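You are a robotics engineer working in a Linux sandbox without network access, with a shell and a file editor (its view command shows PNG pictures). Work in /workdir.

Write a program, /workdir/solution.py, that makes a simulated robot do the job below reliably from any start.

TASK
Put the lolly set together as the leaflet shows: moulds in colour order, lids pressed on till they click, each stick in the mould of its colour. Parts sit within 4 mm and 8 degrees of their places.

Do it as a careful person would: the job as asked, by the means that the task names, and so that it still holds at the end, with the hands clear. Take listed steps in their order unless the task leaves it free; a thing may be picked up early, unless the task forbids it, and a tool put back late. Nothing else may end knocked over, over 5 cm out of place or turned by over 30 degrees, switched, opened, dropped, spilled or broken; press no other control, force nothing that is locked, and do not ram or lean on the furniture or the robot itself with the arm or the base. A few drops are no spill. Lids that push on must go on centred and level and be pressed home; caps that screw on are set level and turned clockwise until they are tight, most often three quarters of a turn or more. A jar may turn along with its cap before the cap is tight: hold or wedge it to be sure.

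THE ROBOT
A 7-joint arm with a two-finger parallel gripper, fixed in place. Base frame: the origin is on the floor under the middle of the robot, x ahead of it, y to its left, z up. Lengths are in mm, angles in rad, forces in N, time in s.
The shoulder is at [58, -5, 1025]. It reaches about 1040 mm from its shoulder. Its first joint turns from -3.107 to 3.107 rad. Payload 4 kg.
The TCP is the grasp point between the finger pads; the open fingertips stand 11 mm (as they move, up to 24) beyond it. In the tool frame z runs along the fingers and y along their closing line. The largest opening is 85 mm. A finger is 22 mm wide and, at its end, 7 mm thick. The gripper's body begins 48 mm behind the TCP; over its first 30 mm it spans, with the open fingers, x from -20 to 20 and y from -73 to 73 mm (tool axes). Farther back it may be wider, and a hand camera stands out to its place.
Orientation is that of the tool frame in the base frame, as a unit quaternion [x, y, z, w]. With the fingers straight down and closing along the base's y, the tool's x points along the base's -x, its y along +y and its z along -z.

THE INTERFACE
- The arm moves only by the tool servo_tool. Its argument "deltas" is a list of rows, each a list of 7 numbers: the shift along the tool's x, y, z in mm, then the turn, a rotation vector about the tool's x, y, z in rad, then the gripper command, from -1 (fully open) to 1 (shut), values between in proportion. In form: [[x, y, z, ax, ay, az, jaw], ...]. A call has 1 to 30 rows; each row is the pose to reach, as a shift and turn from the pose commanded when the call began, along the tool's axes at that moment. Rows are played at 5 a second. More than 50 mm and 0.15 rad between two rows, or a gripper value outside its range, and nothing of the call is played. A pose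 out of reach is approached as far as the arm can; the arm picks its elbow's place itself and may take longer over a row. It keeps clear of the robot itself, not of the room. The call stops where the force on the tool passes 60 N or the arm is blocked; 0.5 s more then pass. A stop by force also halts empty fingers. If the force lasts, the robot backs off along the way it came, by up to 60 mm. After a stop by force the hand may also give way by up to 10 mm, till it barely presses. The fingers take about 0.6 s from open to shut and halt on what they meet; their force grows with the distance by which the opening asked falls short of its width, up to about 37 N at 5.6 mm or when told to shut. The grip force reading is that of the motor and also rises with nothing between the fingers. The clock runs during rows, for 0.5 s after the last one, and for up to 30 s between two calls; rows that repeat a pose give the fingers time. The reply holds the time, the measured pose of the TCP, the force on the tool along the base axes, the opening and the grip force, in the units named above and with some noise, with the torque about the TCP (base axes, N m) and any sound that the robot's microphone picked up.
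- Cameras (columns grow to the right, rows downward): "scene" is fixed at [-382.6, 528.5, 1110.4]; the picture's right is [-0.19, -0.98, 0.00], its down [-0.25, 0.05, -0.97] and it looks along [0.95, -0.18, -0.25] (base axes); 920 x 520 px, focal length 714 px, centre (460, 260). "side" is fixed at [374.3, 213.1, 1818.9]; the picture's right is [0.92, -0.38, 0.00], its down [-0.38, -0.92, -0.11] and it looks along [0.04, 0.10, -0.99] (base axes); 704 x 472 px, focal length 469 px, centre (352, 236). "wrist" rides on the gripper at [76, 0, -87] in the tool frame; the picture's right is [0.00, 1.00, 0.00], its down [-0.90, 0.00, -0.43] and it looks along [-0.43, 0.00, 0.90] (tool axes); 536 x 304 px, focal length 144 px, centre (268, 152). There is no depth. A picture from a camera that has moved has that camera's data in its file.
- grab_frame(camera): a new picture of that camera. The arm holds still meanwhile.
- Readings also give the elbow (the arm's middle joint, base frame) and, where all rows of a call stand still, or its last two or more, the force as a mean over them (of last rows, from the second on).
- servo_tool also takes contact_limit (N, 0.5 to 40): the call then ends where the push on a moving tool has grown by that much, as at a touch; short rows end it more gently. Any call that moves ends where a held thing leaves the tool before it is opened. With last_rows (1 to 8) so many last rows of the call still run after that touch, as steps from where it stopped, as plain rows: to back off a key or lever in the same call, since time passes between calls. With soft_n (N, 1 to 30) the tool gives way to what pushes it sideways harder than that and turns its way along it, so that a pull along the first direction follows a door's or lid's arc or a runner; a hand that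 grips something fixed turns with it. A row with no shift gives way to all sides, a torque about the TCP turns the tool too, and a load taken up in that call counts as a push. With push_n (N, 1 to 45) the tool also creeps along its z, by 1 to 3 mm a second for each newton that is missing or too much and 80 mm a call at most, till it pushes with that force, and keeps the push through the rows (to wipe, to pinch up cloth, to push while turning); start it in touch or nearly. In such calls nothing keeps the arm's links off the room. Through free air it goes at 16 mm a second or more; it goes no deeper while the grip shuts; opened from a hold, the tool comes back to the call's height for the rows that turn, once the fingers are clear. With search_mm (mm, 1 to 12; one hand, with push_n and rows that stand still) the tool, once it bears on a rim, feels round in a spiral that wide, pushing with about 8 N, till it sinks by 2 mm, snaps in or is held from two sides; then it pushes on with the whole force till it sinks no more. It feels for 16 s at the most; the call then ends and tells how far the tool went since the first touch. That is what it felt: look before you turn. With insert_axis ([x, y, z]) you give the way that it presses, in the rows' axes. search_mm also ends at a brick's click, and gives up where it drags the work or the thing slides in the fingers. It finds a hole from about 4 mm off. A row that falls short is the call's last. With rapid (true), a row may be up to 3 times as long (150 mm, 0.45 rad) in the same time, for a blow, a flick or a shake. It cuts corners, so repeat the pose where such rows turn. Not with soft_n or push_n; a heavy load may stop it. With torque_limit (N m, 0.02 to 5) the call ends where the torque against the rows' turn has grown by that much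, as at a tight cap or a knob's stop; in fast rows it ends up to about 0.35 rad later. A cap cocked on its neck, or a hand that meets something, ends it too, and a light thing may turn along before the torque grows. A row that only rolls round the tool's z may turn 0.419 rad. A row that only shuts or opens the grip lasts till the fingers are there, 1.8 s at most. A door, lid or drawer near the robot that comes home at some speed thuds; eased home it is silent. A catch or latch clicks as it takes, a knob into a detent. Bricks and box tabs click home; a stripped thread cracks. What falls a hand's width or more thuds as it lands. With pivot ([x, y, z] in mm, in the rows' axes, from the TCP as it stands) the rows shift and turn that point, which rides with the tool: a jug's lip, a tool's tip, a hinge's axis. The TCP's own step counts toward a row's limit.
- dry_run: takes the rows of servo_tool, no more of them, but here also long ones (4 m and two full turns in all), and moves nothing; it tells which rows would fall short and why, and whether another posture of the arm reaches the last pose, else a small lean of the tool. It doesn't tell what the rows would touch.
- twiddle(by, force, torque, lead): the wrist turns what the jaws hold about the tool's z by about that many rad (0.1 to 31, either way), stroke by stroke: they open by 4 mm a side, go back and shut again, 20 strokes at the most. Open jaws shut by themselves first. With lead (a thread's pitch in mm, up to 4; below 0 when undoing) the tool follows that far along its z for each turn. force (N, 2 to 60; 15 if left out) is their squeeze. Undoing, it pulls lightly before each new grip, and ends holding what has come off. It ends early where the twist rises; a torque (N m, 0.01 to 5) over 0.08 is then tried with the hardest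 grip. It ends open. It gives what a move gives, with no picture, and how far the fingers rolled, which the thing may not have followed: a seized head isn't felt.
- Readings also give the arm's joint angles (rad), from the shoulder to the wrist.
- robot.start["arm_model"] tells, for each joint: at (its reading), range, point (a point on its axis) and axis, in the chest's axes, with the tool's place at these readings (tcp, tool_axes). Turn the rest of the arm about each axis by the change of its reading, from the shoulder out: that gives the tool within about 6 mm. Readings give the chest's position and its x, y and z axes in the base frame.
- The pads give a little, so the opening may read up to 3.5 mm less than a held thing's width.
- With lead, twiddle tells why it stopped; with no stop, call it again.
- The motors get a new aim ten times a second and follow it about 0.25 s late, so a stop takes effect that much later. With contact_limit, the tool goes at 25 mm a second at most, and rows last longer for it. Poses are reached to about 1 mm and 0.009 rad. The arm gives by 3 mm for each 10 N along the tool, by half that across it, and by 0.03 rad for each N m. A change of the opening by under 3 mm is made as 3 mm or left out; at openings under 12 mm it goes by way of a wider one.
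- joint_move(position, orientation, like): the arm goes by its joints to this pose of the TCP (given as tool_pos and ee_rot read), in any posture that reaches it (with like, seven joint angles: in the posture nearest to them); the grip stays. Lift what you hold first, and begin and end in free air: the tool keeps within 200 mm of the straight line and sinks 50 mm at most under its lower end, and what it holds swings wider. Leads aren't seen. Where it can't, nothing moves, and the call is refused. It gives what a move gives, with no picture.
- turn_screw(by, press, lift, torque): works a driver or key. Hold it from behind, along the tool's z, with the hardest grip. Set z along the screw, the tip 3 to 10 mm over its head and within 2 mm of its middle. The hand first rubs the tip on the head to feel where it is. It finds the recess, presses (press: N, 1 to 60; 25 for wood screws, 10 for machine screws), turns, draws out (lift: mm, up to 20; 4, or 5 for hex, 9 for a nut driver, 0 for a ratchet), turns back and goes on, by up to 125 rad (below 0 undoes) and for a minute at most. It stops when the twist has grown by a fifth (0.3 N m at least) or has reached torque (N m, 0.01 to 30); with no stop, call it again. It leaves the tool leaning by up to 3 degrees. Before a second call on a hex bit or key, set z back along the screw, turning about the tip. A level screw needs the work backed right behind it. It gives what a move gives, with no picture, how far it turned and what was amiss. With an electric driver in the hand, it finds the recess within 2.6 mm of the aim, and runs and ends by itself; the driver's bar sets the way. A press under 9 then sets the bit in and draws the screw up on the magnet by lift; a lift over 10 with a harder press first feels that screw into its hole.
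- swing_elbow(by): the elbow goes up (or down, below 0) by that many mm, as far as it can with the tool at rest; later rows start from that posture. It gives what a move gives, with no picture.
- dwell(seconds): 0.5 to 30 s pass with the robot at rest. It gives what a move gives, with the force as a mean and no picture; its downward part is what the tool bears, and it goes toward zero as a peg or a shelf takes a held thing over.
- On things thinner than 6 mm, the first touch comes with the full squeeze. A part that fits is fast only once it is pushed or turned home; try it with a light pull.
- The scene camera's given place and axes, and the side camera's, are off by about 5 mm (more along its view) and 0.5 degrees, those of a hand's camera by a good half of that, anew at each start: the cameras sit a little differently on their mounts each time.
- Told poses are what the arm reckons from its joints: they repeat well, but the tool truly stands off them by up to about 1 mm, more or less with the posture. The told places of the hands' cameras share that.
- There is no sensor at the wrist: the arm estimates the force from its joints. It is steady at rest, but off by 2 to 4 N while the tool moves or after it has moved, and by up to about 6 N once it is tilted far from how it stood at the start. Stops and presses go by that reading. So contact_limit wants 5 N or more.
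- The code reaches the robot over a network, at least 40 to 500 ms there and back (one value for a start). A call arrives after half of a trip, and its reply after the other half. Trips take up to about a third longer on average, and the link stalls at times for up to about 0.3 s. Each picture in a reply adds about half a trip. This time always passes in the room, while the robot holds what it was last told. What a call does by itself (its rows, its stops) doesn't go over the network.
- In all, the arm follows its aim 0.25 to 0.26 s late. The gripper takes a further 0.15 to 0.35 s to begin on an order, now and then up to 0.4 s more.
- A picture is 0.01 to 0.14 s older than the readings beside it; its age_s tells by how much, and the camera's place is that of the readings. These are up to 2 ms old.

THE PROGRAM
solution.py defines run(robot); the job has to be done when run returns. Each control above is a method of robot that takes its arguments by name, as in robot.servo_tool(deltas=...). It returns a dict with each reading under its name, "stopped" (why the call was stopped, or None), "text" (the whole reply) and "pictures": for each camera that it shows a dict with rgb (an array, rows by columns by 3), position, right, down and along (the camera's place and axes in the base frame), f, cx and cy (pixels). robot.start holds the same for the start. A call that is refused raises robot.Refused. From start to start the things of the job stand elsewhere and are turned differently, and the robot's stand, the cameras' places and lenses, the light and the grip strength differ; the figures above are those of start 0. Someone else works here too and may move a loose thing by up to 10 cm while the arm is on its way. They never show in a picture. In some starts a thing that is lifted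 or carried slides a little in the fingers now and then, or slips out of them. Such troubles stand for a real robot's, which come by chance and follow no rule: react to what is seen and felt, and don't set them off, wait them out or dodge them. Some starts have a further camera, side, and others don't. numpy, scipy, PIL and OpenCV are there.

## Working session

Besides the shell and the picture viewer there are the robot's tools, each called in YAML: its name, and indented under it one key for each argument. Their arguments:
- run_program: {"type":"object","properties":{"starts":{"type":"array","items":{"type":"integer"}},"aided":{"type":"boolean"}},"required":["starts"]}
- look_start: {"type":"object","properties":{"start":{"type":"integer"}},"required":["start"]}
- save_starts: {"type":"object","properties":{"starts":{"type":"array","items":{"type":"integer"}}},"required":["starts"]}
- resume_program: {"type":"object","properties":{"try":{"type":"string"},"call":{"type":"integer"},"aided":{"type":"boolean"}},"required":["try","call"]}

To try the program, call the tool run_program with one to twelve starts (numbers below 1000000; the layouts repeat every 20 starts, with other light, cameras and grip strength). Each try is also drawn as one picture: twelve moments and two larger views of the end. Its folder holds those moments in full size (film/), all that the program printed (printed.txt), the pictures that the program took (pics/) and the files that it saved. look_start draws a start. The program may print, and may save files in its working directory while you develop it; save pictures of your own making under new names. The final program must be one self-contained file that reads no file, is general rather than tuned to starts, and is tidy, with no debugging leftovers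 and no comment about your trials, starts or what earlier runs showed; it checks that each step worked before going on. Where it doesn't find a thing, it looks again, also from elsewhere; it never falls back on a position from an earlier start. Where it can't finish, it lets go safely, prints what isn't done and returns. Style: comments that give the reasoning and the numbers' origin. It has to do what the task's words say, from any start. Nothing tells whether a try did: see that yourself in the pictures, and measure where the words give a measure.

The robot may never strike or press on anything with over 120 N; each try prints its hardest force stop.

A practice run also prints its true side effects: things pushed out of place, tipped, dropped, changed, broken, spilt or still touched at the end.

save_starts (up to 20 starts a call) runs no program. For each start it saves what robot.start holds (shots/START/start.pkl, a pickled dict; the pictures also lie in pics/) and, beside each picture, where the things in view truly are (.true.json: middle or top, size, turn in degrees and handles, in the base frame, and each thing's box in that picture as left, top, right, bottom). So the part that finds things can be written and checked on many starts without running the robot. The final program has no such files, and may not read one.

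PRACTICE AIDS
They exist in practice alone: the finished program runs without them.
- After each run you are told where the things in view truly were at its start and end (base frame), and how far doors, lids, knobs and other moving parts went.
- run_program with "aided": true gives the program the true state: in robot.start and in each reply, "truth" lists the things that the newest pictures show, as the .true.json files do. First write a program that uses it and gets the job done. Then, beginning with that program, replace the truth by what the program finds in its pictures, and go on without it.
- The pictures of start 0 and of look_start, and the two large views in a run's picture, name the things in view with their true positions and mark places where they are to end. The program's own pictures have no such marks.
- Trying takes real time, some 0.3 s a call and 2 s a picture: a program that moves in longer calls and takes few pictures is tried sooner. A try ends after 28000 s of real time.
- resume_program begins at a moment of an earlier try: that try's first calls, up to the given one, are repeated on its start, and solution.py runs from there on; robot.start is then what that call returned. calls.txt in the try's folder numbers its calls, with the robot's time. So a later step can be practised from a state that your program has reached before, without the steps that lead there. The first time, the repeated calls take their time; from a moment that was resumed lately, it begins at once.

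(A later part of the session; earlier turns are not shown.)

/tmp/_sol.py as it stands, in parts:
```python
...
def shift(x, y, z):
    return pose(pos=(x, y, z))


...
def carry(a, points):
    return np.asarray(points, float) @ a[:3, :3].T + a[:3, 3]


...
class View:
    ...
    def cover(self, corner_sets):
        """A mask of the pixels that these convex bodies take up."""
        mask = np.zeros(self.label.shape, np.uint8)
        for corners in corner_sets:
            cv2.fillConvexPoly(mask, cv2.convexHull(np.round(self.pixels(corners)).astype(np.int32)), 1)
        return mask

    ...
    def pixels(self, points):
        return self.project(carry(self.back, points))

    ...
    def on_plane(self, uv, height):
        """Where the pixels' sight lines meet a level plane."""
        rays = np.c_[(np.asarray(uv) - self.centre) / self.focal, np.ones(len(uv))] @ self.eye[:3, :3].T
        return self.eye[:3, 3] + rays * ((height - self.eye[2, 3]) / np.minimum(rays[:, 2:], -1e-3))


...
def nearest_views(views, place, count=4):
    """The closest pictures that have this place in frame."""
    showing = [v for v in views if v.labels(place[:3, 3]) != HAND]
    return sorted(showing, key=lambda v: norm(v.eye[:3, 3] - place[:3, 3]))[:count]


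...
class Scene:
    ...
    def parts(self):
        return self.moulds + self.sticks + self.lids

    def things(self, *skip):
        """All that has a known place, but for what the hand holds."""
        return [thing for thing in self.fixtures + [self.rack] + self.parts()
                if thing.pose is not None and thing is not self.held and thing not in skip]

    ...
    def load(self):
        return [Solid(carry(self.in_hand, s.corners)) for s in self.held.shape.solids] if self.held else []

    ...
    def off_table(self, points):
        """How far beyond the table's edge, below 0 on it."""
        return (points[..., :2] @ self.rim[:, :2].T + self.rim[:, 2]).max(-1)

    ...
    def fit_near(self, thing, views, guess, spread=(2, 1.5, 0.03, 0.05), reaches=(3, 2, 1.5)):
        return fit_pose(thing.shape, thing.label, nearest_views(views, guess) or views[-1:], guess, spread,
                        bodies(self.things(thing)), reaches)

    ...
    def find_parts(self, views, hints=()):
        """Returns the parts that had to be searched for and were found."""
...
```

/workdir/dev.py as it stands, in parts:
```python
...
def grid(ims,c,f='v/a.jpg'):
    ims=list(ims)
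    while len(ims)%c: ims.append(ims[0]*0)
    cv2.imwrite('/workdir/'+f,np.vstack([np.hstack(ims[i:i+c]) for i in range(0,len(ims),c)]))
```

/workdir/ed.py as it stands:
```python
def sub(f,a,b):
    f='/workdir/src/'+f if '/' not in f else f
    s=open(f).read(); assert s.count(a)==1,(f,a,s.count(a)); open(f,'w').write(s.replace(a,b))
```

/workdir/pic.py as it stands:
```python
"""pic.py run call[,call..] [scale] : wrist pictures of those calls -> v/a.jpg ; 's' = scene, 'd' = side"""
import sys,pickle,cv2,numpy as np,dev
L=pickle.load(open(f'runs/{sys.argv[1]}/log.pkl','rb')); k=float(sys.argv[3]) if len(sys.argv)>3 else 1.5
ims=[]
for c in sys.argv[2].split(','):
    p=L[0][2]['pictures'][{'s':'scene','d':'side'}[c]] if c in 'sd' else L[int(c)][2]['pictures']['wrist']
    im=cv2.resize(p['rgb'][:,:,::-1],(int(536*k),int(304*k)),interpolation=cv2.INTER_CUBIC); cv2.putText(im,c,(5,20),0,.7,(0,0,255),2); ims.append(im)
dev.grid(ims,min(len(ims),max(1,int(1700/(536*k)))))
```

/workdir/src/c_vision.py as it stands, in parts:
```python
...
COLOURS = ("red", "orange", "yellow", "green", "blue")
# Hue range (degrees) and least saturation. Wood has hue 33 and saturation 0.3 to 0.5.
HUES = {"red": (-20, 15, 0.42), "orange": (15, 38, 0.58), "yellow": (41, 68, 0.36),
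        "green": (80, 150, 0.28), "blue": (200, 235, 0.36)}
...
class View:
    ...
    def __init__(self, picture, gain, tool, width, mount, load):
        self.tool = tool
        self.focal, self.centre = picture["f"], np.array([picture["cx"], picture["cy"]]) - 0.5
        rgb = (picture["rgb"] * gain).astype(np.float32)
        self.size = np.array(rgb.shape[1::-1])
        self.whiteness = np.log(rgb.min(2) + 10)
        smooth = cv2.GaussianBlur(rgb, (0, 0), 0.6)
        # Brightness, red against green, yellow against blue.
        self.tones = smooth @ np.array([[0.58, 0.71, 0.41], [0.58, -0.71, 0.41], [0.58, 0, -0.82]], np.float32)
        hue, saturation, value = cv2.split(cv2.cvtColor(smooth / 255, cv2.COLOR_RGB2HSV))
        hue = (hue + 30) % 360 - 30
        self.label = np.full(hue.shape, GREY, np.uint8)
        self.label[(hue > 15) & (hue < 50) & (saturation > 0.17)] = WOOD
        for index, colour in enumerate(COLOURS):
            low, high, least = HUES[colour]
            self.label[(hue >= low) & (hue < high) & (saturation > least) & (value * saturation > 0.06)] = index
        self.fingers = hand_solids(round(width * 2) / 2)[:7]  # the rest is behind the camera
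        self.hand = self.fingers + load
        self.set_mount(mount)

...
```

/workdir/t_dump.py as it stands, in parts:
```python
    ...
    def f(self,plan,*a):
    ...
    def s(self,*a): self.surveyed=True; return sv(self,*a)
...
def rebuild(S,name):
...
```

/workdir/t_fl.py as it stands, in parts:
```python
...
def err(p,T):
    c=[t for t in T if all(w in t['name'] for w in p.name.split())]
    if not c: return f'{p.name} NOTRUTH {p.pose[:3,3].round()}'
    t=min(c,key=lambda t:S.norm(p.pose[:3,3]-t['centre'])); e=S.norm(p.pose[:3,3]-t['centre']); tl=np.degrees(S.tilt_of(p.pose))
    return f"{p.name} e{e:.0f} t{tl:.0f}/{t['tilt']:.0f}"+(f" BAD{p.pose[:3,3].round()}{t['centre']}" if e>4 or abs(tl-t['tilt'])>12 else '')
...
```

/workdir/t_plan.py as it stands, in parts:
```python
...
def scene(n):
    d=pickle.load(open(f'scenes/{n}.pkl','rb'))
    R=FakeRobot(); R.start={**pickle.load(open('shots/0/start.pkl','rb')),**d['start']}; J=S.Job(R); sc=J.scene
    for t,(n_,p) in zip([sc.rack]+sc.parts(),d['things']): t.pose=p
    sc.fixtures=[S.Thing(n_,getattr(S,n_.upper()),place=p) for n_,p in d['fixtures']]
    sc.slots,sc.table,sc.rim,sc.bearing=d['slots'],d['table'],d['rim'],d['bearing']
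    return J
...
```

```bash
cd /workdir && python cl.py 019_start30 236 400 | grep -B1 "^      " | grep -v "^--" | cut -c1-150 | head -90; grep -E "^(24[0-9]|25[0-2]) " runs/019_start30/log.txt | grep -v hand | cut -c1-150
```

```text
240 servo 5  [570.3  10.9 815.7] z[-0.0, -0.0, -1.0] w53 F[1. 0. 0.]  
      ('drip lid', (570, 11, 800), -22, 0)
243 servo 18  [514.8 330.4 877.7] z[0.0, -0.0, -1.0] w53 F[ 1. -0.  0.]  
      ('drip lid', (514, 331, 862), 30, 0)
245 servo 3  [514.3 329.1 869.1] z[0.0, -0.0, -1.0] w53 F[ 0.  1. -0.]  
      ('drip lid', (514, 329, 853), 30, 0)
246 servo 7 6 [514.1 330.  855.9] z[0.0, -0.0, -1.0] w53 F[1. 2. 2.]  
      ('drip lid', (514, 330, 840), 30, 0)
248 servo 2  [514.  329.3 857.9] z[-0.0, 0.01, -1.0] w53 F[ 0. -1.  1.]  
      ('drip lid', (514, 330, 842), 30, 0)
249 servo 15 24 [516.7 331.1 854.3] z[0.01, 0.01, -1.0] w53 F[-1.  1. -1.] stopped in row 10: the force on the tool chan 
      ('drip lid', (516, 332, 839), 30, 1)
263 servo 5  [615.1 -45.8 815.9] z[-0.0, 0.0, -1.0] w53 F[ 0.  0. -0.]  
      ('drip lid', (615, -45, 800), -103, 0)
265 servo 21  [470.7 304.9 877.4] z[-0.03, -0.02, -1.0] w53 F[-1.  0. -0.]  
      ('drip lid', (470, 305, 861), -150, 2)
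267 servo 3  [469.7 304.4 869.3] z[0.0, 0.0, -1.0] w53 F[-1.  2.  0.]  
      ('drip lid', (469, 305, 853), -150, 0)
268 servo 7 6 [470.  304.1 856.2] z[0.0, 0.0, -1.0] w53 F[-0.  1.  3.]  
      ('drip lid', (470, 304, 840), -150, 0)
270 servo 2  [470.1 303.8 858.2] z[0.0, 0.0, -1.0] w53 F[-1.  1. -1.]  
      ('drip lid', (470, 304, 842), -150, 0)
271 servo 15 24 [471.4 304.4 854.8] z[0.0, 0.0, -1.0] w53 F[-1.  0.  1.] stopped in row 8: the force on the tool chang 
      ('yellow lolly mould', (469, 304, 796), 30, 2) 
      ('drip lid', (471, 305, 839), -150, 2)
285 servo 5  [613.  127.  816.1] z[0.12, 0.09, -0.99] w53 F[-1. -1. -0.]  
      ('drip lid', (615, 129, 801), -144, 0)
287 servo 15  [422.6 276.8 877.5] z[0.14, 0.08, -0.99] w53 F[-0.  0.  2.]  
      ('drip lid', (424, 279, 862), -150, 0)
289 servo 3  [422.5 276.2 869. ] z[0.14, 0.08, -0.99] w53 F[-1. -0.  0.]  
      ('drip lid', (424, 278, 854), -150, 0)
290 servo 7 6 [423.  276.7 855.5] z[0.14, 0.08, -0.99] w53 F[-1. -1.  2.]  
      ('drip lid', (425, 278, 840), -150, 0)
292 servo 2  [423.8 276.5 857.7] z[0.14, 0.08, -0.99] w53 F[ 0.  1. -0.]  
      ('green lolly mould', (426, 279, 796), -150, 0) 
      ('drip lid', (426, 278, 842), -150, 0)
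311 servo 5  [742.   86.6 906.5] z[0.05, 0.05, -1.0] w12 F[-1.  1. -2.]  
      ('orange lolly stick', (743, 88, 846), -45, 1)
313 servo 29  [560.4 356.  974.2] z[-0.03, 0.06, -1.0] w12 F[-0.  0.  0.]  
      ('orange lolly stick', (560, 358, 913), 30, 1)
315 servo 3  [560.8 354.4 966.1] z[-0.04, 0.06, -1.0] w12 F[ 0.  0. -0.]  
      ('orange lolly stick', (560, 356, 905), 30, 0)
316 servo 14 6 [560.6 354.4 899.7] z[-0.04, 0.06, -1.0] w12 F[-0.  0.  1.]  
      ('orange lolly stick', (560, 356, 839), 30, 0)
327 servo 5  [711.1 119.  900.2] z[0.0, -0.0, -1.0] w12 F[-2. -0.  0.]  
      ('green lolly stick', (711, 120, 846), -44, 0)
329 servo 28  [728.6 210.7 884.7] z[-0.0, 0.0, -1.0] w2 F[-1.  0.  1.] stopped in row 7: the held thing left the too 
      ('green lolly stick', (669, 341, 753), 53, 91)
330 dwell   [728.6 210.5 884.5] z[-0.0, 0.0, -1.0] w2 F[-1.  1.  1.]  
      ('green lolly stick', (669, 344, 746), 136, 90)
370 servo 5  [772.  111.7 814.9] z[0.05, 0.05, -1.0] w53 F[-0.  0.  1.]  
      ('drip lid', (773, 113, 800), -135, 0)
372 servo 30  [378.6 250.9 902.6] z[0.06, 0.04, -1.0] w53 F[ 0. -1.  0.]  
      ('drip lid', (379, 252, 887), -150, 0)
373 servo 2  [379.1 251.7 875.6] z[0.06, 0.03, -1.0] w53 F[-0.  0.  0.]  
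      ('drip lid', (380, 253, 861), -150, 0)
375 servo 3  [379.1 252.1 867.9] z[0.06, 0.03, -1.0] w53 F[-1.  0.  2.]  
      ('drip lid', (380, 253, 853), -150, 0)
376 servo 7 6 [379.4 252.3 855.3] z[0.07, 0.04, -1.0] w53 F[-0. -1.  4.]  
      ('drip lid', (380, 253, 840), -150, 1)
378 servo 2  [379.8 252.  856.3] z[0.07, 0.04, -1.0] w53 F[-0. -0. -2.]  
      ('blue lolly mould', (381, 253, 798), 30, 0) 
      ('drip lid', (381, 253, 842), -150, 0)
389 servo 5  [643.4 187.7 907. ] z[-0.0, 0.0, -1.0] w12 F[-0.  0. -1.]  
      ('red lolly stick', (644, 188, 845), -44, 1)
391 servo 20  [559.9 356.4 974.1] z[0.0, -0.01, -1.0] w12 F[-1. -1.  1.]  
      ('red lolly mould', (560, 356, 796), -150, 3) 
      ('red lolly stick', (560, 357, 912), 30, 1) 
      ('orange lolly stick', (558, 355, 840), 30, 9) 
      ('drip lid', (558, 355, 839), 30, 3)
393 servo 3  [557.5 353.8 965.8] z[0.0, -0.01, -1.0] w12 F[0. 0. 1.]  
      ('red lolly mould', (561, 357, 797), -150, 9) 
      ('red lolly stick', (558, 354, 904), 30, 1) 
      ('orange lolly stick', (555, 354, 840), 30, 17) 
      ('drip lid', (555, 353, 839), 30, 9)
394 servo 14 6 [558.7 354.4 961.5] z[0.0, -0.01, -1.0] w12 F[ 0. -0.  1.] stopped in row 4: the force on the tool chang 
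      ('red lolly stick', (558, 355, 900), 30, 1) 
      ('orange lolly stick', (554, 353, 839), 30, 10)
395 servo 2  [557.5 354.2 973.5] z[0.0, -0.01, -1.0] w12 F[-1.  0.  0.]  
      ('red lolly mould', (561, 357, 797), -150, 11) 
      ('red lolly stick', (557, 355, 912), 30, 1) 
      ('drip lid', (554, 353, 839), 30, 11)
398 servo 2  [557.  353.9 967.3] z[-0.0, 0.0, -1.0] w12 F[ 0. -1. -1.]  
      ('red lolly stick', (557, 355, 906), 31, 1)
400 servo 2  [558.2 354.4 974.8] z[-0.01, 0.01, -1.0] w12 F[-1. -0. -0.]  
      ('orange lolly stick', (553, 353, 838), 30, 12)
242 elbow [ 0.2  0.7  0.3  1.6 -0.3  0.8 -0.2] [ 0.3 -0.1 -0.2]
244 rack  2 sup 0.78 seen 59 x [ 0.03 -0.3   0.62 -0.    0.   -0.    0.   -0.    0.   -0.  ]
244 base orange mould 2 sup 0.44 seen 104 x [-0.39 -0.24  0.   -0.   -0.   -0.  ]
246 insert lid (0, 0) 0.3 [0.9 1.5 2.1] 0.0
247 press 14 [0.8 0.7 2.9] -1.8 
249   reply stopped in row 10: the force on the tool changed by as much as was asked; the commanded pose now lies on the row's line, as far along as t
249 press 24 [-0.8  0.6 -0.6] -0.2 heard: snap
```

View /workdir/runs/019_start30/film.png

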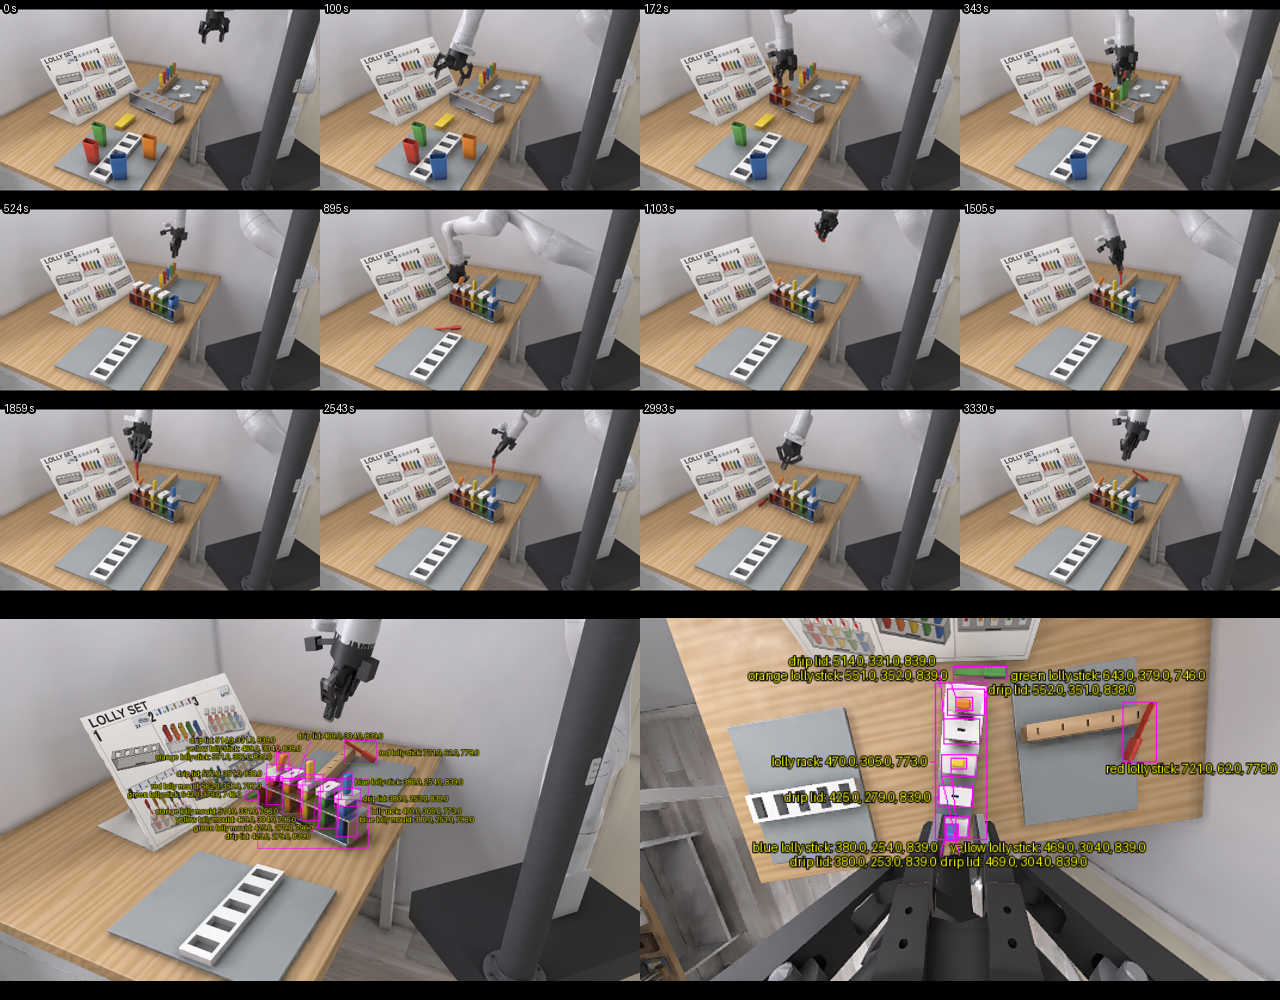

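```bash
cd /workdir && awk '$1>=317 && $1<=392' runs/019_start30/log.txt | grep -v " hand \| side " | cut -c1-140 | head -70; python t_dump.py 019_start30:700
```

```text
319 confirm orange stick 1 sup 0.56 seen 27 x [ 0.22  0.36 -0.37 -0.01 -0.   -0.  ]
322 gone red stick 1 sup 0.81 seen 46 x [-0.53  0.52 -0.36 -0.01  0.01 -0.01]
322 gone orange stick 1 sup 0.00 seen 0 x [0. 0. 0. 0. 0. 0.]
322 gone yellow stick 1 sup 0.64 seen 56 x [-0.45  0.98  0.62 -0.01  0.01  0.  ]
322 gone blue stick 1 sup 0.65 seen 37 x [-0.49  1.12  0.03 -0.02 -0.01  0.  ]
322 gone lid 1 sup 0.97 seen 33 x [ 0.39  0.47 -0.19 -0.    0.   -0.  ]
322 confirm green stick 1 sup 0.86 seen 32 x [-0.55  0.3  -0.38  0.    0.01  0.02]
329   reply stopped in row 7: the held thing left the tool; the commanded pose is now the measured one []
329 trouble the arm stopped on its way: stopped in row 7: the held thing left the tool; the commanded pose is now the measured one
350 survey rack  8 sup 0.49 seen 601 x [-0.21 -0.36 -0.62 -0.   -0.    0.    0.    0.    0.    0.  ]
350 gone lid 8 sup 0.80 seen 198 x [ 0.29  0.19  0.76 -0.01  0.   -0.  ]
350 gone lid 8 sup 0.79 seen 282 x [ 0.35 -0.15  0.69  0.01 -0.01  0.  ]
350 gone lid 8 sup 0.78 seen 203 x [ 0.41 -0.37  0.81  0.01 -0.    0.01]
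350 gone lid 8 sup 0.80 seen 182 x [ 0.44 -0.26  0.75  0.01 -0.01  0.01]
350 gone blue mould 8 sup 0.76 seen 86 x [ 0.71 -0.18  0.68  0.01 -0.01 -0.  ]
350 confirm red stick 8 sup 0.66 seen 143 x [-0.09  0.51 -0.06 -0.02 -0.01  0.  ]
350 confirm red stick 8 sup 0.66 seen 143 x [ 0.58 -0.05 -0.06 -0.02 -0.01 -0.02]
350 confirm orange stick 8 sup 0.51 seen 104 x [ 0.03 -1.01  0.67  0.01 -0.01  0.06]
350 confirm orange stick 8 sup 0.52 seen 104 x [ 0.63 -0.05  0.16  0.   -0.01  0.05]
350 confirm yellow stick 8 sup 0.72 seen 163 x [ 0.22  0.58 -0.09 -0.01 -0.02  0.  ]
350 confirm yellow stick 8 sup 0.73 seen 164 x [ 0.21  0.56 -0.24 -0.01 -0.02 -0.01]
350 confirm green stick 8 sup 0.16 seen 125 x [ 0.01  0.63  0.07 -0.01 -0.01 -0.  ]
350 confirm green stick 8 sup 0.15 seen 122 x [-0.08  0.52 -0.09 -0.01 -0.01 -0.  ]
350 confirm green stick 8 sup 0.17 seen 76 x [-0.15  0.38 -0.05 -0.   -0.01  0.  ]
350 confirm green stick 8 sup 0.02 seen 115 x [-0.06 -0.07 -0.17 -0.   -0.01  0.  ]
350 confirm green stick 8 sup 0.02 seen 101 x [ 0.55  0.16  0.03 -0.    0.    0.  ]
350 confirm green stick 8 sup 0.04 seen 118 x [ 1.14  0.63  0.55 -0.    0.    0.  ]
350 confirm green stick 8 sup 0.04 seen 114 x [ 0.92  0.98  0.65 -0.    0.   -0.  ]
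350 confirm green stick 8 sup 0.01 seen 106 x [-0.27  0.26  0.31 -0.   -0.   -0.  ]
350 confirm green stick 8 sup 0.17 seen 92 x [ 0.04 -1.01  0.85  0.01 -0.    0.02]
350 confirm blue stick 8 sup 0.64 seen 126 x [ 0.2   0.51  0.04 -0.02 -0.02  0.02]
350 confirm blue stick 8 sup 0.63 seen 126 x [ 0.47  0.8  -0.03 -0.02 -0.01  0.02]
350 confirm lid 8 sup 0.81 seen 168 x [ 0.45 -0.08 -0.36 -0.    0.    0.01]
352 elbow [ 0.9  0.7  0.5  1.4 -0.1  0.8 -2. ] [-0.1 -0.3  0.1]
359 elbow [ 0.2  0.7 -0.4  1.4  0.1  0.7  2.1] [0.4 0.2 0. ]
360 confirm red stick 12 sup 0.76 seen 105 x [-0.49  0.64  0.96 -0.02 -0.    0.  ]
360 confirm red stick 12 sup 0.76 seen 105 x [-0.41  0.14  0.93 -0.01 -0.   -0.  ]
360 confirm orange stick 12 sup 0.37 seen 124 x [-0.69 -0.91  0.62 -0.01  0.    0.  ]
360 confirm orange stick 12 sup 0.37 seen 124 x [-0.69 -0.06  0.24 -0.01 -0.   -0.03]
360 confirm yellow stick 12 sup 0.75 seen 124 x [-0.56  0.5   0.29 -0.02 -0.01  0.02]
360 confirm yellow stick 12 sup 0.75 seen 124 x [-0.74 -0.09  0.4  -0.02 -0.01  0.02]
360 confirm green stick 12 sup 0.16 seen 94 x [-0.66  0.74  0.09 -0.02 -0.    0.01]
360 confirm green stick 12 sup 0.16 seen 89 x [-0.46  0.67  0.36 -0.01 -0.    0.  ]
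360 confirm green stick 12 sup 0.16 seen 77 x [-0.29  0.5   0.14 -0.   -0.01 -0.  ]
360 confirm green stick 12 sup 0.03 seen 87 x [-0.55 -0.21 -0.13 -0.   -0.01  0.  ]
360 confirm green stick 12 sup 0.02 seen 101 x [ 0.55  0.16  0.03 -0.    0.    0.  ]
360 confirm green stick 12 sup 0.02 seen 147 x [ 0.62  0.85 -0.31 -0.01  0.01  0.  ]
360 confirm green stick 12 sup 0.02 seen 108 x [-1.25  0.37  0.87 -0.    0.   -0.  ]
360 confirm green stick 12 sup 0.01 seen 106 x [-0.27  0.26  0.31 -0.   -0.   -0.  ]
360 confirm green stick 12 sup 0.17 seen 124 x [-0.72 -1.02  0.75 -0.01  0.    0.  ]
360 confirm blue stick 12 sup 0.66 seen 141 x [-0.26  0.5   0.46 -0.01 -0.01 -0.  ]
360 confirm blue stick 12 sup 0.67 seen 141 x [-0.47  0.05  0.4  -0.   -0.01 -0.02]
360 confirm lid 12 sup 0.81 seen 151 x [-0.11  0.07 -0.09 -0.   -0.01 -0.  ]
365 confirm lid 1 sup 0.89 seen 94 x [-0.43  0.89  0.15 -0.01  0.01 -0.  ]
374 rack  2 sup 0.56 seen 35 x [ 0.7   0.39  0.77  0.   -0.   -0.    0.   -0.   -0.   -0.  ]
374 base blue mould 2 sup 0.73 seen 103 x [ 0.31 -0.17  0.18 -0.    0.    0.01]
376 insert lid (0, 0) 0.9 [-0.1 -0.7  3.6] 4.0
377   reply stopped in row 4: the force on the tool changed by as much as was asked; the commanded pose now lies on the row's line, as far a
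377 press 14 [-0.6 -0.6 -1.7] -1.2 heard: snap
381 confirm lid 1 sup 0.95 seen 92 x [-0.3   0.02 -0.24  0.   -0.   -0.  ]
384 gone yellow stick 1 sup 0.65 seen 34 x [-0.12  0.14 -0.09 -0.02 -0.   -0.01]
384 gone green stick 1 sup 0.71 seen 78 x [-0.16  0.99 -0.72 -0.01 -0.01 -0.  ]
384 gone blue stick 1 sup 0.76 seen 33 x [-0.12  0.31 -0.38 -0.01 -0.01  0.01]
384 confirm red stick 1 sup 0.91 seen 29 x [-0.25  0.17 -0.43 -0.02  0.    0.01]
392 rack  1 sup 0.60 seen 106 x [ 0.21  0.87 -0.87  0.    0.   -0.   -0.    0.    0.    0.  ]
392 base lid 1 sup 0.42 seen 55 x [-1.76 -1.49  0.02  0.   -0.    0.  ]
019_start30 131 views 8 yellow mould [371. 430. 751.] t88 missing []
019_start30 139 views 12 yellow mould [371. 430. 751.] t89 missing []
019_start30 350 views 8 green stick [669. 343. 747.] t91 missing []
019_start30 360 views 12 green stick [670. 343. 745.] t92 missing ['orange stick']
019_start30 470 views 8 red stick [369. 459. 746.] t90 missing ['orange stick']
019_start30 479 views 12 red stick [369. 458. 746.] t90 missing ['orange stick']
019_start30 544 views 8 green stick [644. 378. 747.] t91 missing ['orange stick']
019_start30 555 views 12 green stick [644. 378. 745.] t91 missing ['orange stick']
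019_start30 598 views 8 red stick [300. 342. 745.] t92 missing ['orange stick']
019_start30 607 views 12 red stick [299. 342. 745.] t89 missing ['orange stick']
019_start30 641 views 8  missing ['orange stick']
```

```bash
cd /workdir && cat > t_x.py <<'E'
import pickle,cv2,numpy as np,dev
from t_dump import rebuild
S=dev.load()
J,views,d,L=rebuild(S,'019_start30_360'); P=np.array([560,356,865.])
pal=np.array([(0,0,255),(0,140,255),(0,255,255),(0,200,0),(255,0,0),(128,128,128),(60,90,120),(0,0,0)],np.uint8)
out=[];lab=[]
for v in S.nearest_views(views,S.shift(*P),4):
    u=v.pixels(P); c=lambda im:cv2.resize(cv2.getRectSubPix(im,(70,70),(float(round(u[0]))+.5,float(round(u[1]))+.5)),(400,400),interpolation=cv2.INTER_NEAREST)
    out.append(c(v.raw[:,:,::-1].copy())); lab.append(c(pal[v.framed[1:-1,1:-1]]))
    rgb=v.raw*J.scene.gain; pts=np.round(v.pixels(np.array([(560,356,z) for z in (855,865,875,885,890)]))).astype(int)
    print(cv2.cvtColor((rgb[pts[:,1],pts[:,0]][None]/255).astype(np.float32),cv2.COLOR_RGB2HSV)[0].round(2).tolist())
print(J.scene.gain)
dev.grid(out+lab,4)
E
python t_x.py
```

```text
[[24.489999771118164, 0.5600000023841858, 0.75], [25.280000686645508, 0.5799999833106995, 0.7599999904632568], [27.989999771118164, 0.7400000095367432, 0.7699999809265137], [26.329999923706055, 0.6499999761581421, 0.8500000238418579], [28.450000762939453, 0.75, 0.800000011920929]]
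[[22.209999084472656, 0.4699999988079071, 0.7300000190734863], [25.729999542236328, 0.6200000047683716, 0.7099999785423279], [28.0, 0.699999988079071, 0.8999999761581421], [25.579999923706055, 0.49000000953674316, 1.0199999809265137], [24.940000534057617, 0.49000000953674316, 0.9900000095367432]]
[[26.649999618530273, 0.7300000190734863, 0.5400000214576721], [26.100000381469727, 0.75, 0.5400000214576721], [26.989999771118164, 0.7699999809265137, 0.5299999713897705], [26.010000228881836, 0.5799999833106995, 0.8500000238418579], [27.139999389648438, 0.6600000262260437, 0.8299999833106995]]
[[26.030000686645508, 0.6700000166893005, 0.6200000047683716], [25.700000762939453, 0.6700000166893005, 0.6600000262260437], [25.889999389648438, 0.6899999976158142, 0.6800000071525574], [250.80999755859375, 0.019999999552965164, 0.2800000011920929], [268.3999938964844, 0.03999999910593033, 0.1599999964237213]]
[1.02 1.01 0.97]
```

View /workdir/v/a.jpg

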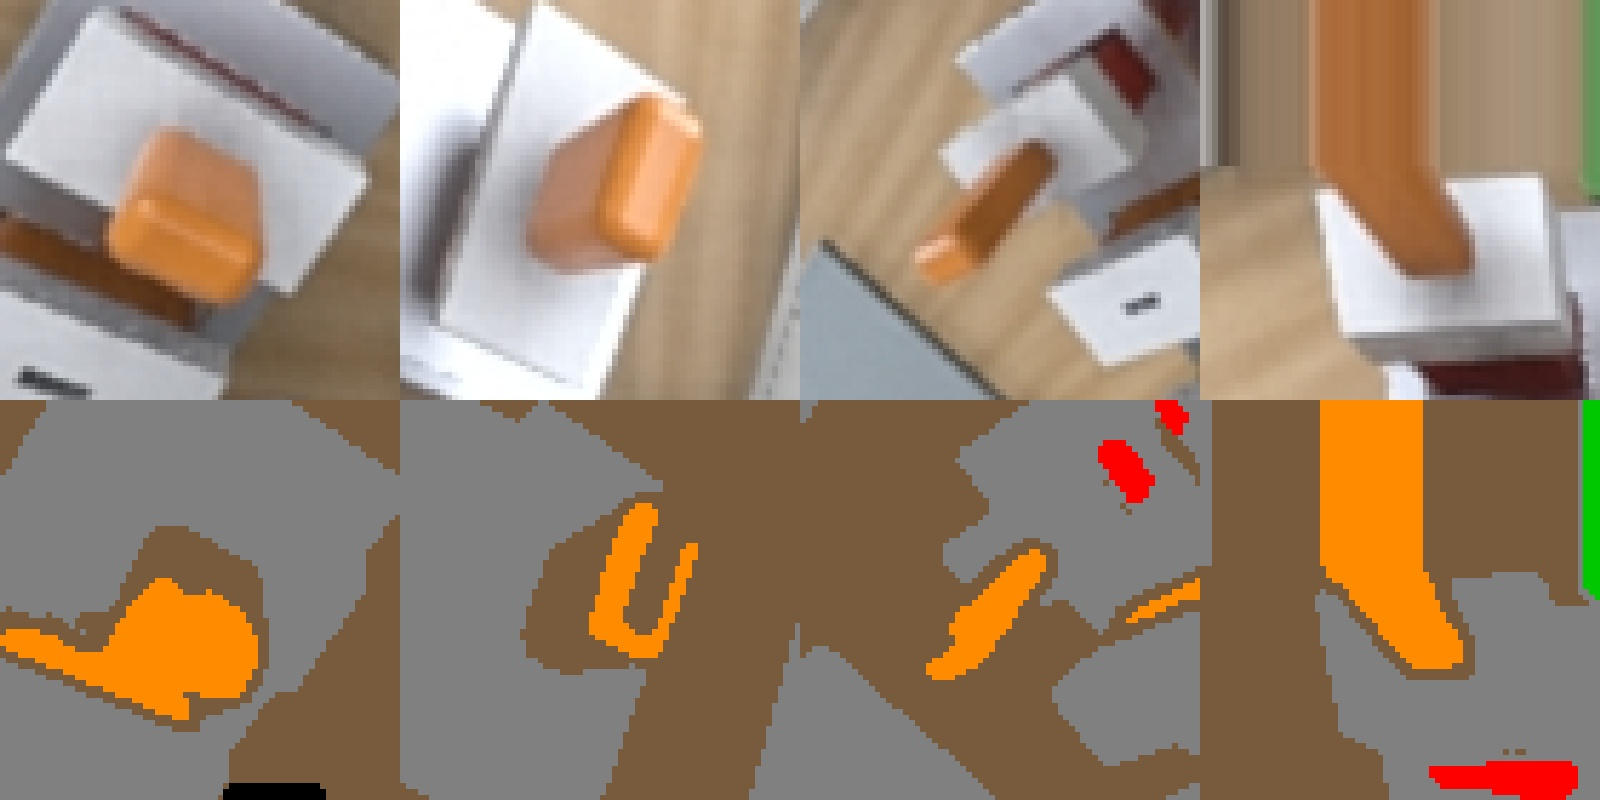

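```bash
cd /workdir && ls dumps | tr '\n' ' ' | head -c 1500; cat > t_or.py <<'E'
import pickle,cv2,numpy as np,dev,glob
from t_dump import rebuild
S=dev.load()
def one(name):
    J,views,d,L=rebuild(S,name); sc=J.scene; O=[];W=[]
    for v in views:
        hsv=cv2.cvtColor(cv2.GaussianBlur((v.raw*sc.gain).astype(np.float32),(0,0),.6)/255,cv2.COLOR_RGB2HSV); free=v.framed[1:-1,1:-1]!=S.HAND
        cov=lambda ts:v.cover(S.carry(t.pose,s.corners) for t in ts for s in t.shape.solids if S.carry(v.back@t.pose,s.corners)[:,2].min()>10)
        ors=[t for t in sc.things() if t.label==1]; oth=[t for t in sc.things() if t.label!=1 and t.shape not in (S.MAT,S.BLOCK,S.HOLDER)]
        m=(cv2.erode(cov(ors),np.ones((3,3)))>0)&free&(cv2.dilate(cov(oth),np.ones((3,3)))==0); O.append(hsv[m])
        yx=np.argwhere(np.ones(free.shape,bool))[:,::-1]; on=(sc.off_table(v.on_plane(yx,sc.table))<0).reshape(free.shape)
        m=on&free&(cv2.dilate(cov(ors+oth),np.ones((9,9)))==0)&(hsv[...,1]>.17)&(hsv[...,0]<50); W.append(hsv[m][::5])
    return name,np.vstack(O),np.vstack(W)
if __name__=='__main__':
    from multiprocessing import Pool
    R=Pool(2).map(one,[f[6:-4] for f in sorted(glob.glob('dumps/first_*'))]+['019_start30_360']); pickle.dump(R,open('or.pkl','wb'))
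    np.set_printoptions(precision=2,suppress=True,linewidth=200)
    for n,O,W in R: print(n,'O h',np.percentile(O[:,0],(5,50,95)).round(),'s',np.percentile(O[:,1],(5,25,50)),'| W h',np.percentile(W[:,0],(.5,5,50,95)).round(),'s',np.percentile(W[:,1],(50,95,99.5)))
E
timeout 500 python t_or.py
```

```text
018_start27_293.pkl 018_start27_304.pkl 018_start30_255.pkl 018_start30_265.pkl 018_start30_291.pkl 018_start30_301.pkl 018_start30_377.pkl 018_start30_387.pkl 018_start30_408.pkl 018_start30_417.pkl 018_start30_442.pkl 018_start30_452.pkl 018_start30_477.pkl 018_start30_487.pkl 018_start30_517.pkl 018_start30_527.pkl 018_start30_572.pkl 018_start30_582.pkl 019_start30_131.pkl 019_start30_139.pkl 019_start30_350.pkl 019_start30_360.pkl 019_start30_470.pkl 019_start30_479.pkl 019_start30_544.pkl 019_start30_555.pkl 019_start30_598.pkl 019_start30_607.pkl 019_start30_641.pkl first_017_start13.pkl first_017_start14.pkl first_017_start19.pkl first_017_start4.pkl first_018_start20.pkl first_018_start21.pkl first_018_start26.pkl first_018_start27.pkl first_018_start28.pkl first_018_start30.pkl first_018_start36.pkl first_018_start37.pkl first_017_start13 O h [23. 28. 31.] s [0.49 0.65 0.72] | W h [32. 34. 35. 36.] s [0.37 0.42 0.43]
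first_017_start14 O h [23. 27. 30.] s [0.49 0.67 0.76] | W h [25. 33. 34. 35.] s [0.36 0.41 0.45]
first_017_start19 O h [23. 26. 29.] s [0.45 0.68 0.76] | W h [31. 32. 34. 35.] s [0.38 0.42 0.44]
first_017_start4 O h [23. 28. 32.] s [0.4  0.61 0.72] | W h [24. 32. 34. 36.] s [0.37 0.42 0.51]
first_018_start20 O h [22. 26. 29.] s [0.47 0.67 0.73] | W h [31. 32. 34. 35.] s [0.37 0.42 0.44]
first_018_start21 O h [24. 27. 29.] s [0.52 0.71 0.78] | W h [31. 32. 34. 34.] s [0.37 0.42 0.44]
first_018_start26 O h [22. 26. 30.] s [0.42 0.64 0.71] | W h [31. 32. 34. 35.] s [0.37 0.42 0.43]
first_018_start27 O h [23. 28. 30.] s [0.48 0.65 0.73] | W h [11. 32. 33. 35.] s [0.37 0.42 0.64]
first_018_start28 O h [23. 29. 36.] s [0.36 0.58 0.69] | W h [ 4. 32. 34. 35.] s [0.35 0.4  0.65]
first_018_start30 O h [24. 27. 30.] s [0.39 0.68 0.76] | W h [31. 32. 33. 34.] s [0.36 0.41 0.43]
first_018_start36 O h [22. 27. 29.] s [0.48 0.66 0.74] | W h [ 8. 32. 33. 35.] s [0.37 0.43 0.67]
first_018_start37 O h [17. 25. 29.] s [0.4  0.65 0.74] | W h [25. 32. 33. 34.] s [0.38 0.42 0.49]
019_start30_360 O h [25. 27. 28.] s [0.45 0.62 0.7 ] | W h [31. 32. 34. 35.] s [0.37 0.42 0.43]
```

```bash
cd /workdir && cat > t_all.py <<'E'
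"""find all coloured parts from scratch on dumps; report errors and supports"""
import dev,numpy as np,sys,glob,time
from t_dump import rebuild
from t_fl import err
S=dev.load()
def one(name):
    J,views,d,L=rebuild(S,name); sc=J.scene; S.LOG=lambda *a:None; sc.slots=[]
    T=[t for v in views for t in L[v.call][2].get('truth') or []]
    for p in sc.moulds+sc.sticks:
        if p.hole is None: p.pose=None
    t=time.process_time(); lost=sc.find_parts(views)
    sup=' '.join('%s%d %.2f'%(p.name.split()[1][0],p.label,sc.fit_near(p,views,p.pose).support) for p in lost if p.label<2)
    return f'{name} {time.process_time()-t:.0f}s {sup} '+' '.join(e for e in (err(p,T) for p in lost) if 'BAD' in e)+' missing '+str([p.name for p in sc.parts() if p.pose is None])
if __name__=='__main__':
    from multiprocessing import Pool
    for o in Pool(2).imap(one,[f[6:-4] for a in sys.argv[1:] for f in sorted(glob.glob(f'dumps/{a}*'))]): print(o,flush=True)
E
timeout 270 python t_all.py first_ 019_start30_360 019_start30_555
python - <<'E'
from ed import sub
sub('c_vision.py','''# Hue range (degrees) and least saturation. Wood has hue 33 and saturation 0.3 to 0.5.
HUES = {"red": (-20, 15, 0.42), "orange": (15, 38, 0.58),''','''# Hue range (degrees) and least saturation.
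HUES = {"red": (-20, 15, 0.42), "orange": (15, 38, 0.36),''')
sub('c_vision.py','''        for index, colour in enumerate(COLOURS):
            low, high, least = HUES[colour]
''','''        for index, colour in enumerate(COLOURS):
            low, high, least = HUES[colour]
            if colour == "orange":  # the nearer its hue is to the wood's 34, the more it must exceed the wood's 0.43
                least = np.maximum(least, 0.55 + 0.02 * (hue - 34))
''')
E
echo; timeout 270 python t_all.py first_ 019_start30_360 019_start30_555
```

```text
first_017_start13 21s m0 0.74 m1 0.65 s0 0.75 s1 0.72  missing []
first_017_start14 22s m0 0.70 m1 0.57 s0 0.66 s1 0.63  missing []
first_017_start19 22s m0 0.77 m1 0.64 s0 0.79 s1 0.71  missing []
first_017_start4 20s m0 0.76 m1 0.53 s0 0.73 s1 0.74  missing []
first_018_start20 22s m0 0.74 m1 0.63 s0 0.77 s1 0.76  missing []
first_018_start21 24s m0 0.74 m1 0.63 s0 0.76 s1 0.74  missing []
first_018_start26 19s m0 0.71 m1 0.53 s0 0.73 s1 0.71  missing []
first_018_start27 22s m0 0.65 m1 0.60 s0 0.67 s1 0.75  missing []
first_018_start28 16s m0 0.66 m1 0.47 s0 0.72 s1 0.64  missing []
first_018_start30 20s m0 0.76 m1 0.59 s0 0.81 s1 0.63  missing []
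first_018_start36 22s m0 0.67 m1 0.60 s0 0.78 s1 0.78  missing []
first_018_start37 21s m0 0.73 m1 0.62 s0 0.74 s1 0.75  missing []
019_start30_360 10s s0 0.76  missing ['orange stick']
019_start30_555 7s s0 0.74  missing ['orange stick']

first_017_start13 20s m0 0.75 m1 0.79 s0 0.75 s1 0.82  missing []
first_017_start14 22s m0 0.70 m1 0.74 s0 0.66 s1 0.57  missing []
first_017_start19 22s m0 0.77 m1 0.75 s0 0.79 s1 0.62  missing []
first_017_start4 22s m0 0.76 m1 0.66 s0 0.73 s1 0.67  missing []
first_018_start20 22s m0 0.74 m1 0.75 s0 0.76 s1 0.77  missing []
first_018_start21 24s m0 0.74 m1 0.76 s0 0.78 s1 0.70  missing []
first_018_start26 14s m0 0.71 m1 0.69 s0 0.73 s1 0.65  missing []
first_018_start27 19s m0 0.65 m1 0.81 s0 0.67 s1 0.67  missing []
first_018_start28 20s m0 0.66 m1 0.59 s0 0.71 s1 0.60  missing []
first_018_start30 24s m0 0.75 m1 0.76 s0 0.81 s1 0.65  missing []
first_018_start36 23s m0 0.67 m1 0.82 s0 0.78 s1 0.72  missing []
first_018_start37 22s m0 0.73 m1 0.73 s0 0.74 s1 0.67  missing []
019_start30_360 9s s0 0.76  missing []
019_start30_555 7s s0 0.74  missing ['orange stick']
```

```bash
cd /workdir && awk '($1>=514 && $1<=523) || ($1>=560 && $1<=567) || ($1>=612 && $1<=619)' runs/019_start30/log.txt | grep -v " side \| gone " | cut -c1-190 | head -50; python cl.py 019_start30 514 522 green | cut -c1-140;  python pic.py 019_start30 515,522,567,619 1.5
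```

```text
517 confirm green stick 1 sup 0.00 seen 0 x [0. 0. 0. 0. 0. 0.]
520 pushed green stick [-38.5  23.2   0. ] [0.3 0.4 0.8] [-0.6 -0.5  1.2]
522 after push green stick 1 sup 0.00 seen 0 x [0. 0. 0. 0. 0. 0.]
522 trouble the green stick did not go where it was pushed
564 hand red stick sup 0.64 seen 101 x [-0.23 -0.28 -0.14  0.    0.03 -0.   -0.05] | sup 0.64 seen 101 x [-0.23 -0.28 -0.14  0.    0.03 -0.   -0.05]
564 hand red stick sup 0.64 seen 101 x [-0.23 -0.28 -0.14  0.    0.03 -0.   -0.05] | sup 0.70 seen 101 x [-0.17 -0.07 -0.02  0.    0.02  0.   -1.55]
565 elbow [1.2 0.7 0.1 1.7 0.3 0.7 0. ] [-0.2  0.1 -0.4]
567 hand red stick sup 0.59 seen 101 x [-0.38 -0.34 -0.22  0.    0.03 -0.01 -0.08] | sup 0.62 seen 100 x [-0.42 -0.17 -0.23  0.    0.02  0.   -0.08]
567 hand red stick sup 0.59 seen 101 x [-0.38 -0.34 -0.22  0.    0.03 -0.01 -0.08] | sup 0.63 seen 101 x [-0.21 -0.12 -0.01  0.    0.02  0.   -1.46]
567 trouble the rack has been moved
616 hand red stick sup 0.63 seen 101 x [-0.39  0.1  -0.46 -0.    0.02 -0.   -0.16] | sup 0.63 seen 101 x [-0.39  0.1  -0.46 -0.    0.02 -0.   -0.16]
616 hand red stick sup 0.63 seen 101 x [-0.39  0.1  -0.46 -0.    0.02 -0.   -0.16] | sup 0.70 seen 101 x [-0.3   0.07 -0.01 -0.    0.04 -0.   -1.37]
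619 hand red stick sup 0.49 seen 101 x [-0.15 -0.06 -0.29  0.    0.02  0.   -0.11] | sup 0.61 seen 100 x [-0.32 -0.1  -0.15  0.    0.03  0.   -0.06]
619 hand red stick sup 0.61 seen 100 x [-0.32 -0.1  -0.15  0.    0.03  0.   -0.06] | sup 0.62 seen 100 x [-0.22 -0.04  0.01  0.    0.01  0.   -0.17]
619 trouble the rack has been moved
514 servo 1  [380.8 252.6 933.1] z[-0.0, 0.0, -1.0] w0 F[-1. -1.  1.]  
515 servo 22  [696.3 292.7 879.5] z[0.12, -0.07, -0.99] w0 F[-1. -0.  2.]  
516 servo 5  [712.1 294.6 800.7] z[0.13, -0.08, -0.99] w0 F[-1. -1.  0.]  
517 grab_     
518 servo 2  [712.3 293.7 793.9] z[0.13, -0.08, -0.99] w0 F[-2. -0.  0.]  
519 servo 7 6 [711.9 294.2 775.5] z[0.13, -0.08, -0.99] w0 F[ 0. -1.  2.]  
520 servo 10 7 [670.4 321.4 776.4] z[0.13, -0.07, -0.99] w0 F[-1. -0.  1.]  
      ('green lolly stick', (643, 379, 746), 125, 90)
521 servo 5  [673.  320.1 801.7] z[0.13, -0.07, -0.99] w0 F[-0. -1.  0.]  
522 grab_     Traceback (most recent call last):
  File "/workdir/pic.py", line 6, in <module>
    p=L[0][2]['pictures'][{'s':'scene','d':'side'}[c]] if c in 'sd' else L[int(c)][2]['pictures']['wrist']
                                                                         ~~~~~~~~~~~~~~~~~~~~~~~~^^^^^^^^^
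KeyError: 'wrist'
```

View /workdir/v/a.jpg

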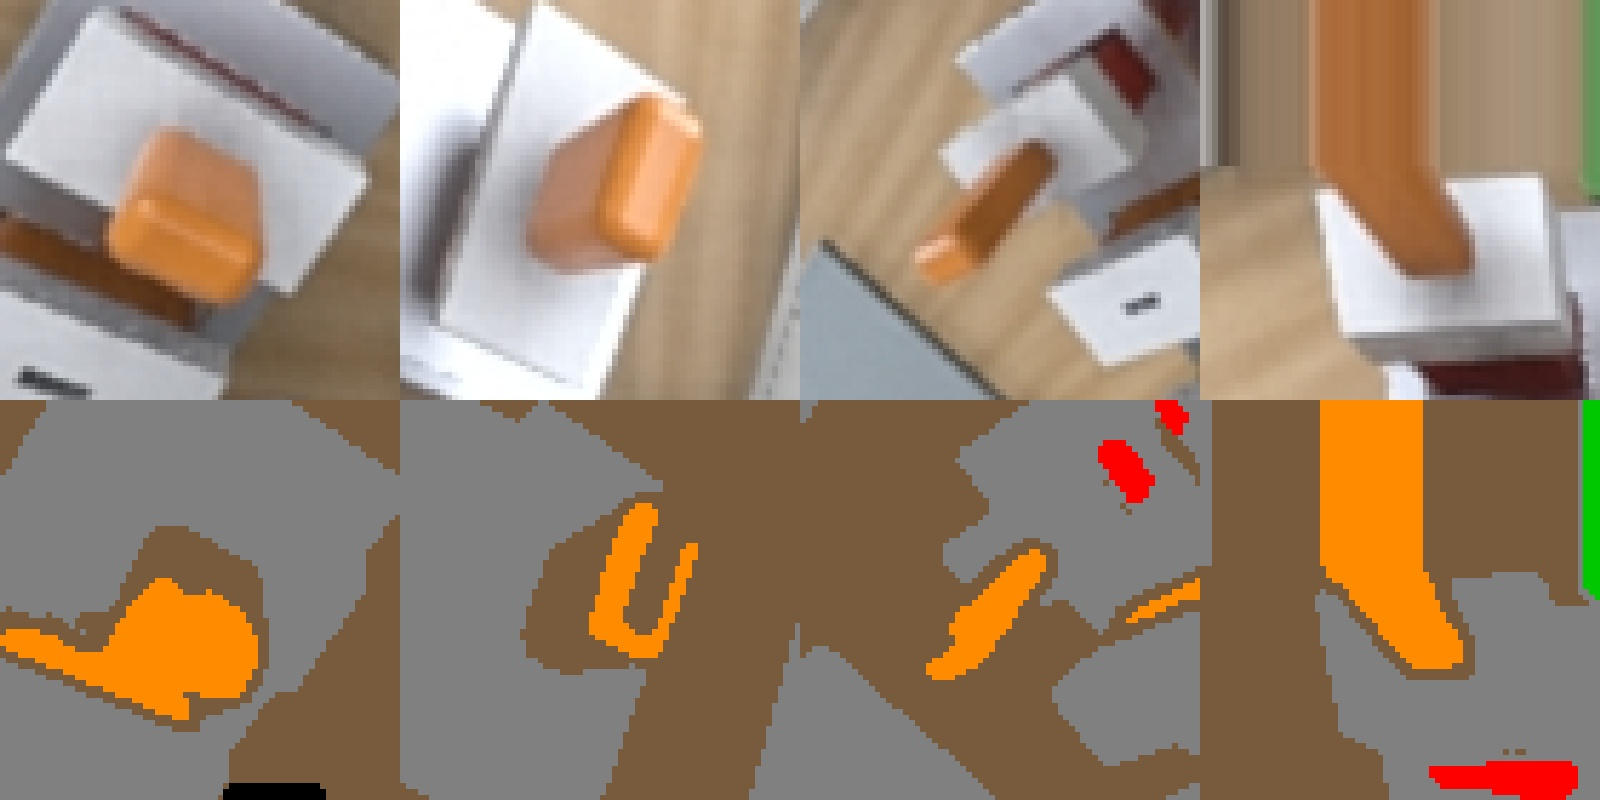

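```bash
cd /workdir && python pic.py 019_start30 517,522,567,619 1.5; python cl.py 019_start30 556 568 | cut -c1-140
```

```text
556 servo 1  [604.2 322.2 934.3] z[0.21, 0.33, -0.92] w38 F[0. 0. 2.]  
557 servo 15  [351.  433.9 814.7] z[0.24, -0.05, -0.97] w38 F[-1. -0.  1.]  
      ('red lolly mould', (562, 357, 800), -150, 19) 
      ('orange lolly stick', (548, 358, 841), 32, 26) 
      ('drip lid', (548, 357, 841), 30, 19)
558 grab_     
559 servo 3  [350.5 432.5 796.4] z[0.25, -0.02, -0.97] w38 F[-2.  1.  1.]  
560 servo 2 7 [351.3 432.1 788.9] z[0.25, -0.02, -0.97] w38 F[-1.  0.  2.]  
561 servo 4 7 [356.1 431.1 769.5] z[0.25, -0.02, -0.97] w38 F[-2.  1.  1.]  
562 servo 1  [356.2 431.1 769.6] z[0.25, -0.02, -0.97] w21 F[-2.  1.  2.]  
      ('red lolly stick', (368, 459, 746), 166, 90)
563 servo 5  [351.2 432.6 814. ] z[0.25, -0.02, -0.97] w21 F[-0. -1.  0.]  
      ('red lolly stick', (363, 460, 790), 164, 90)
564 grab_     
      ('red lolly stick', (363, 460, 790), 167, 90)
565 swing   [351.2 432.4 813.9] z[0.25, -0.02, -0.97] w21 F[0. 1. 1.]  
      ('red lolly stick', (363, 460, 790), 171, 90)
566 servo 17  [421.6 508.8 791.1] z[-0.02, 0.0, -1.0] w21 F[-0. -1.  1.]  
      ('red lolly stick', (445, 496, 765), 74, 86)
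567 grab_     
568 dwell   [421.7 508.8 791.1] z[-0.02, 0.0, -1.0] w21 F[-0. -1.  1.]  
```

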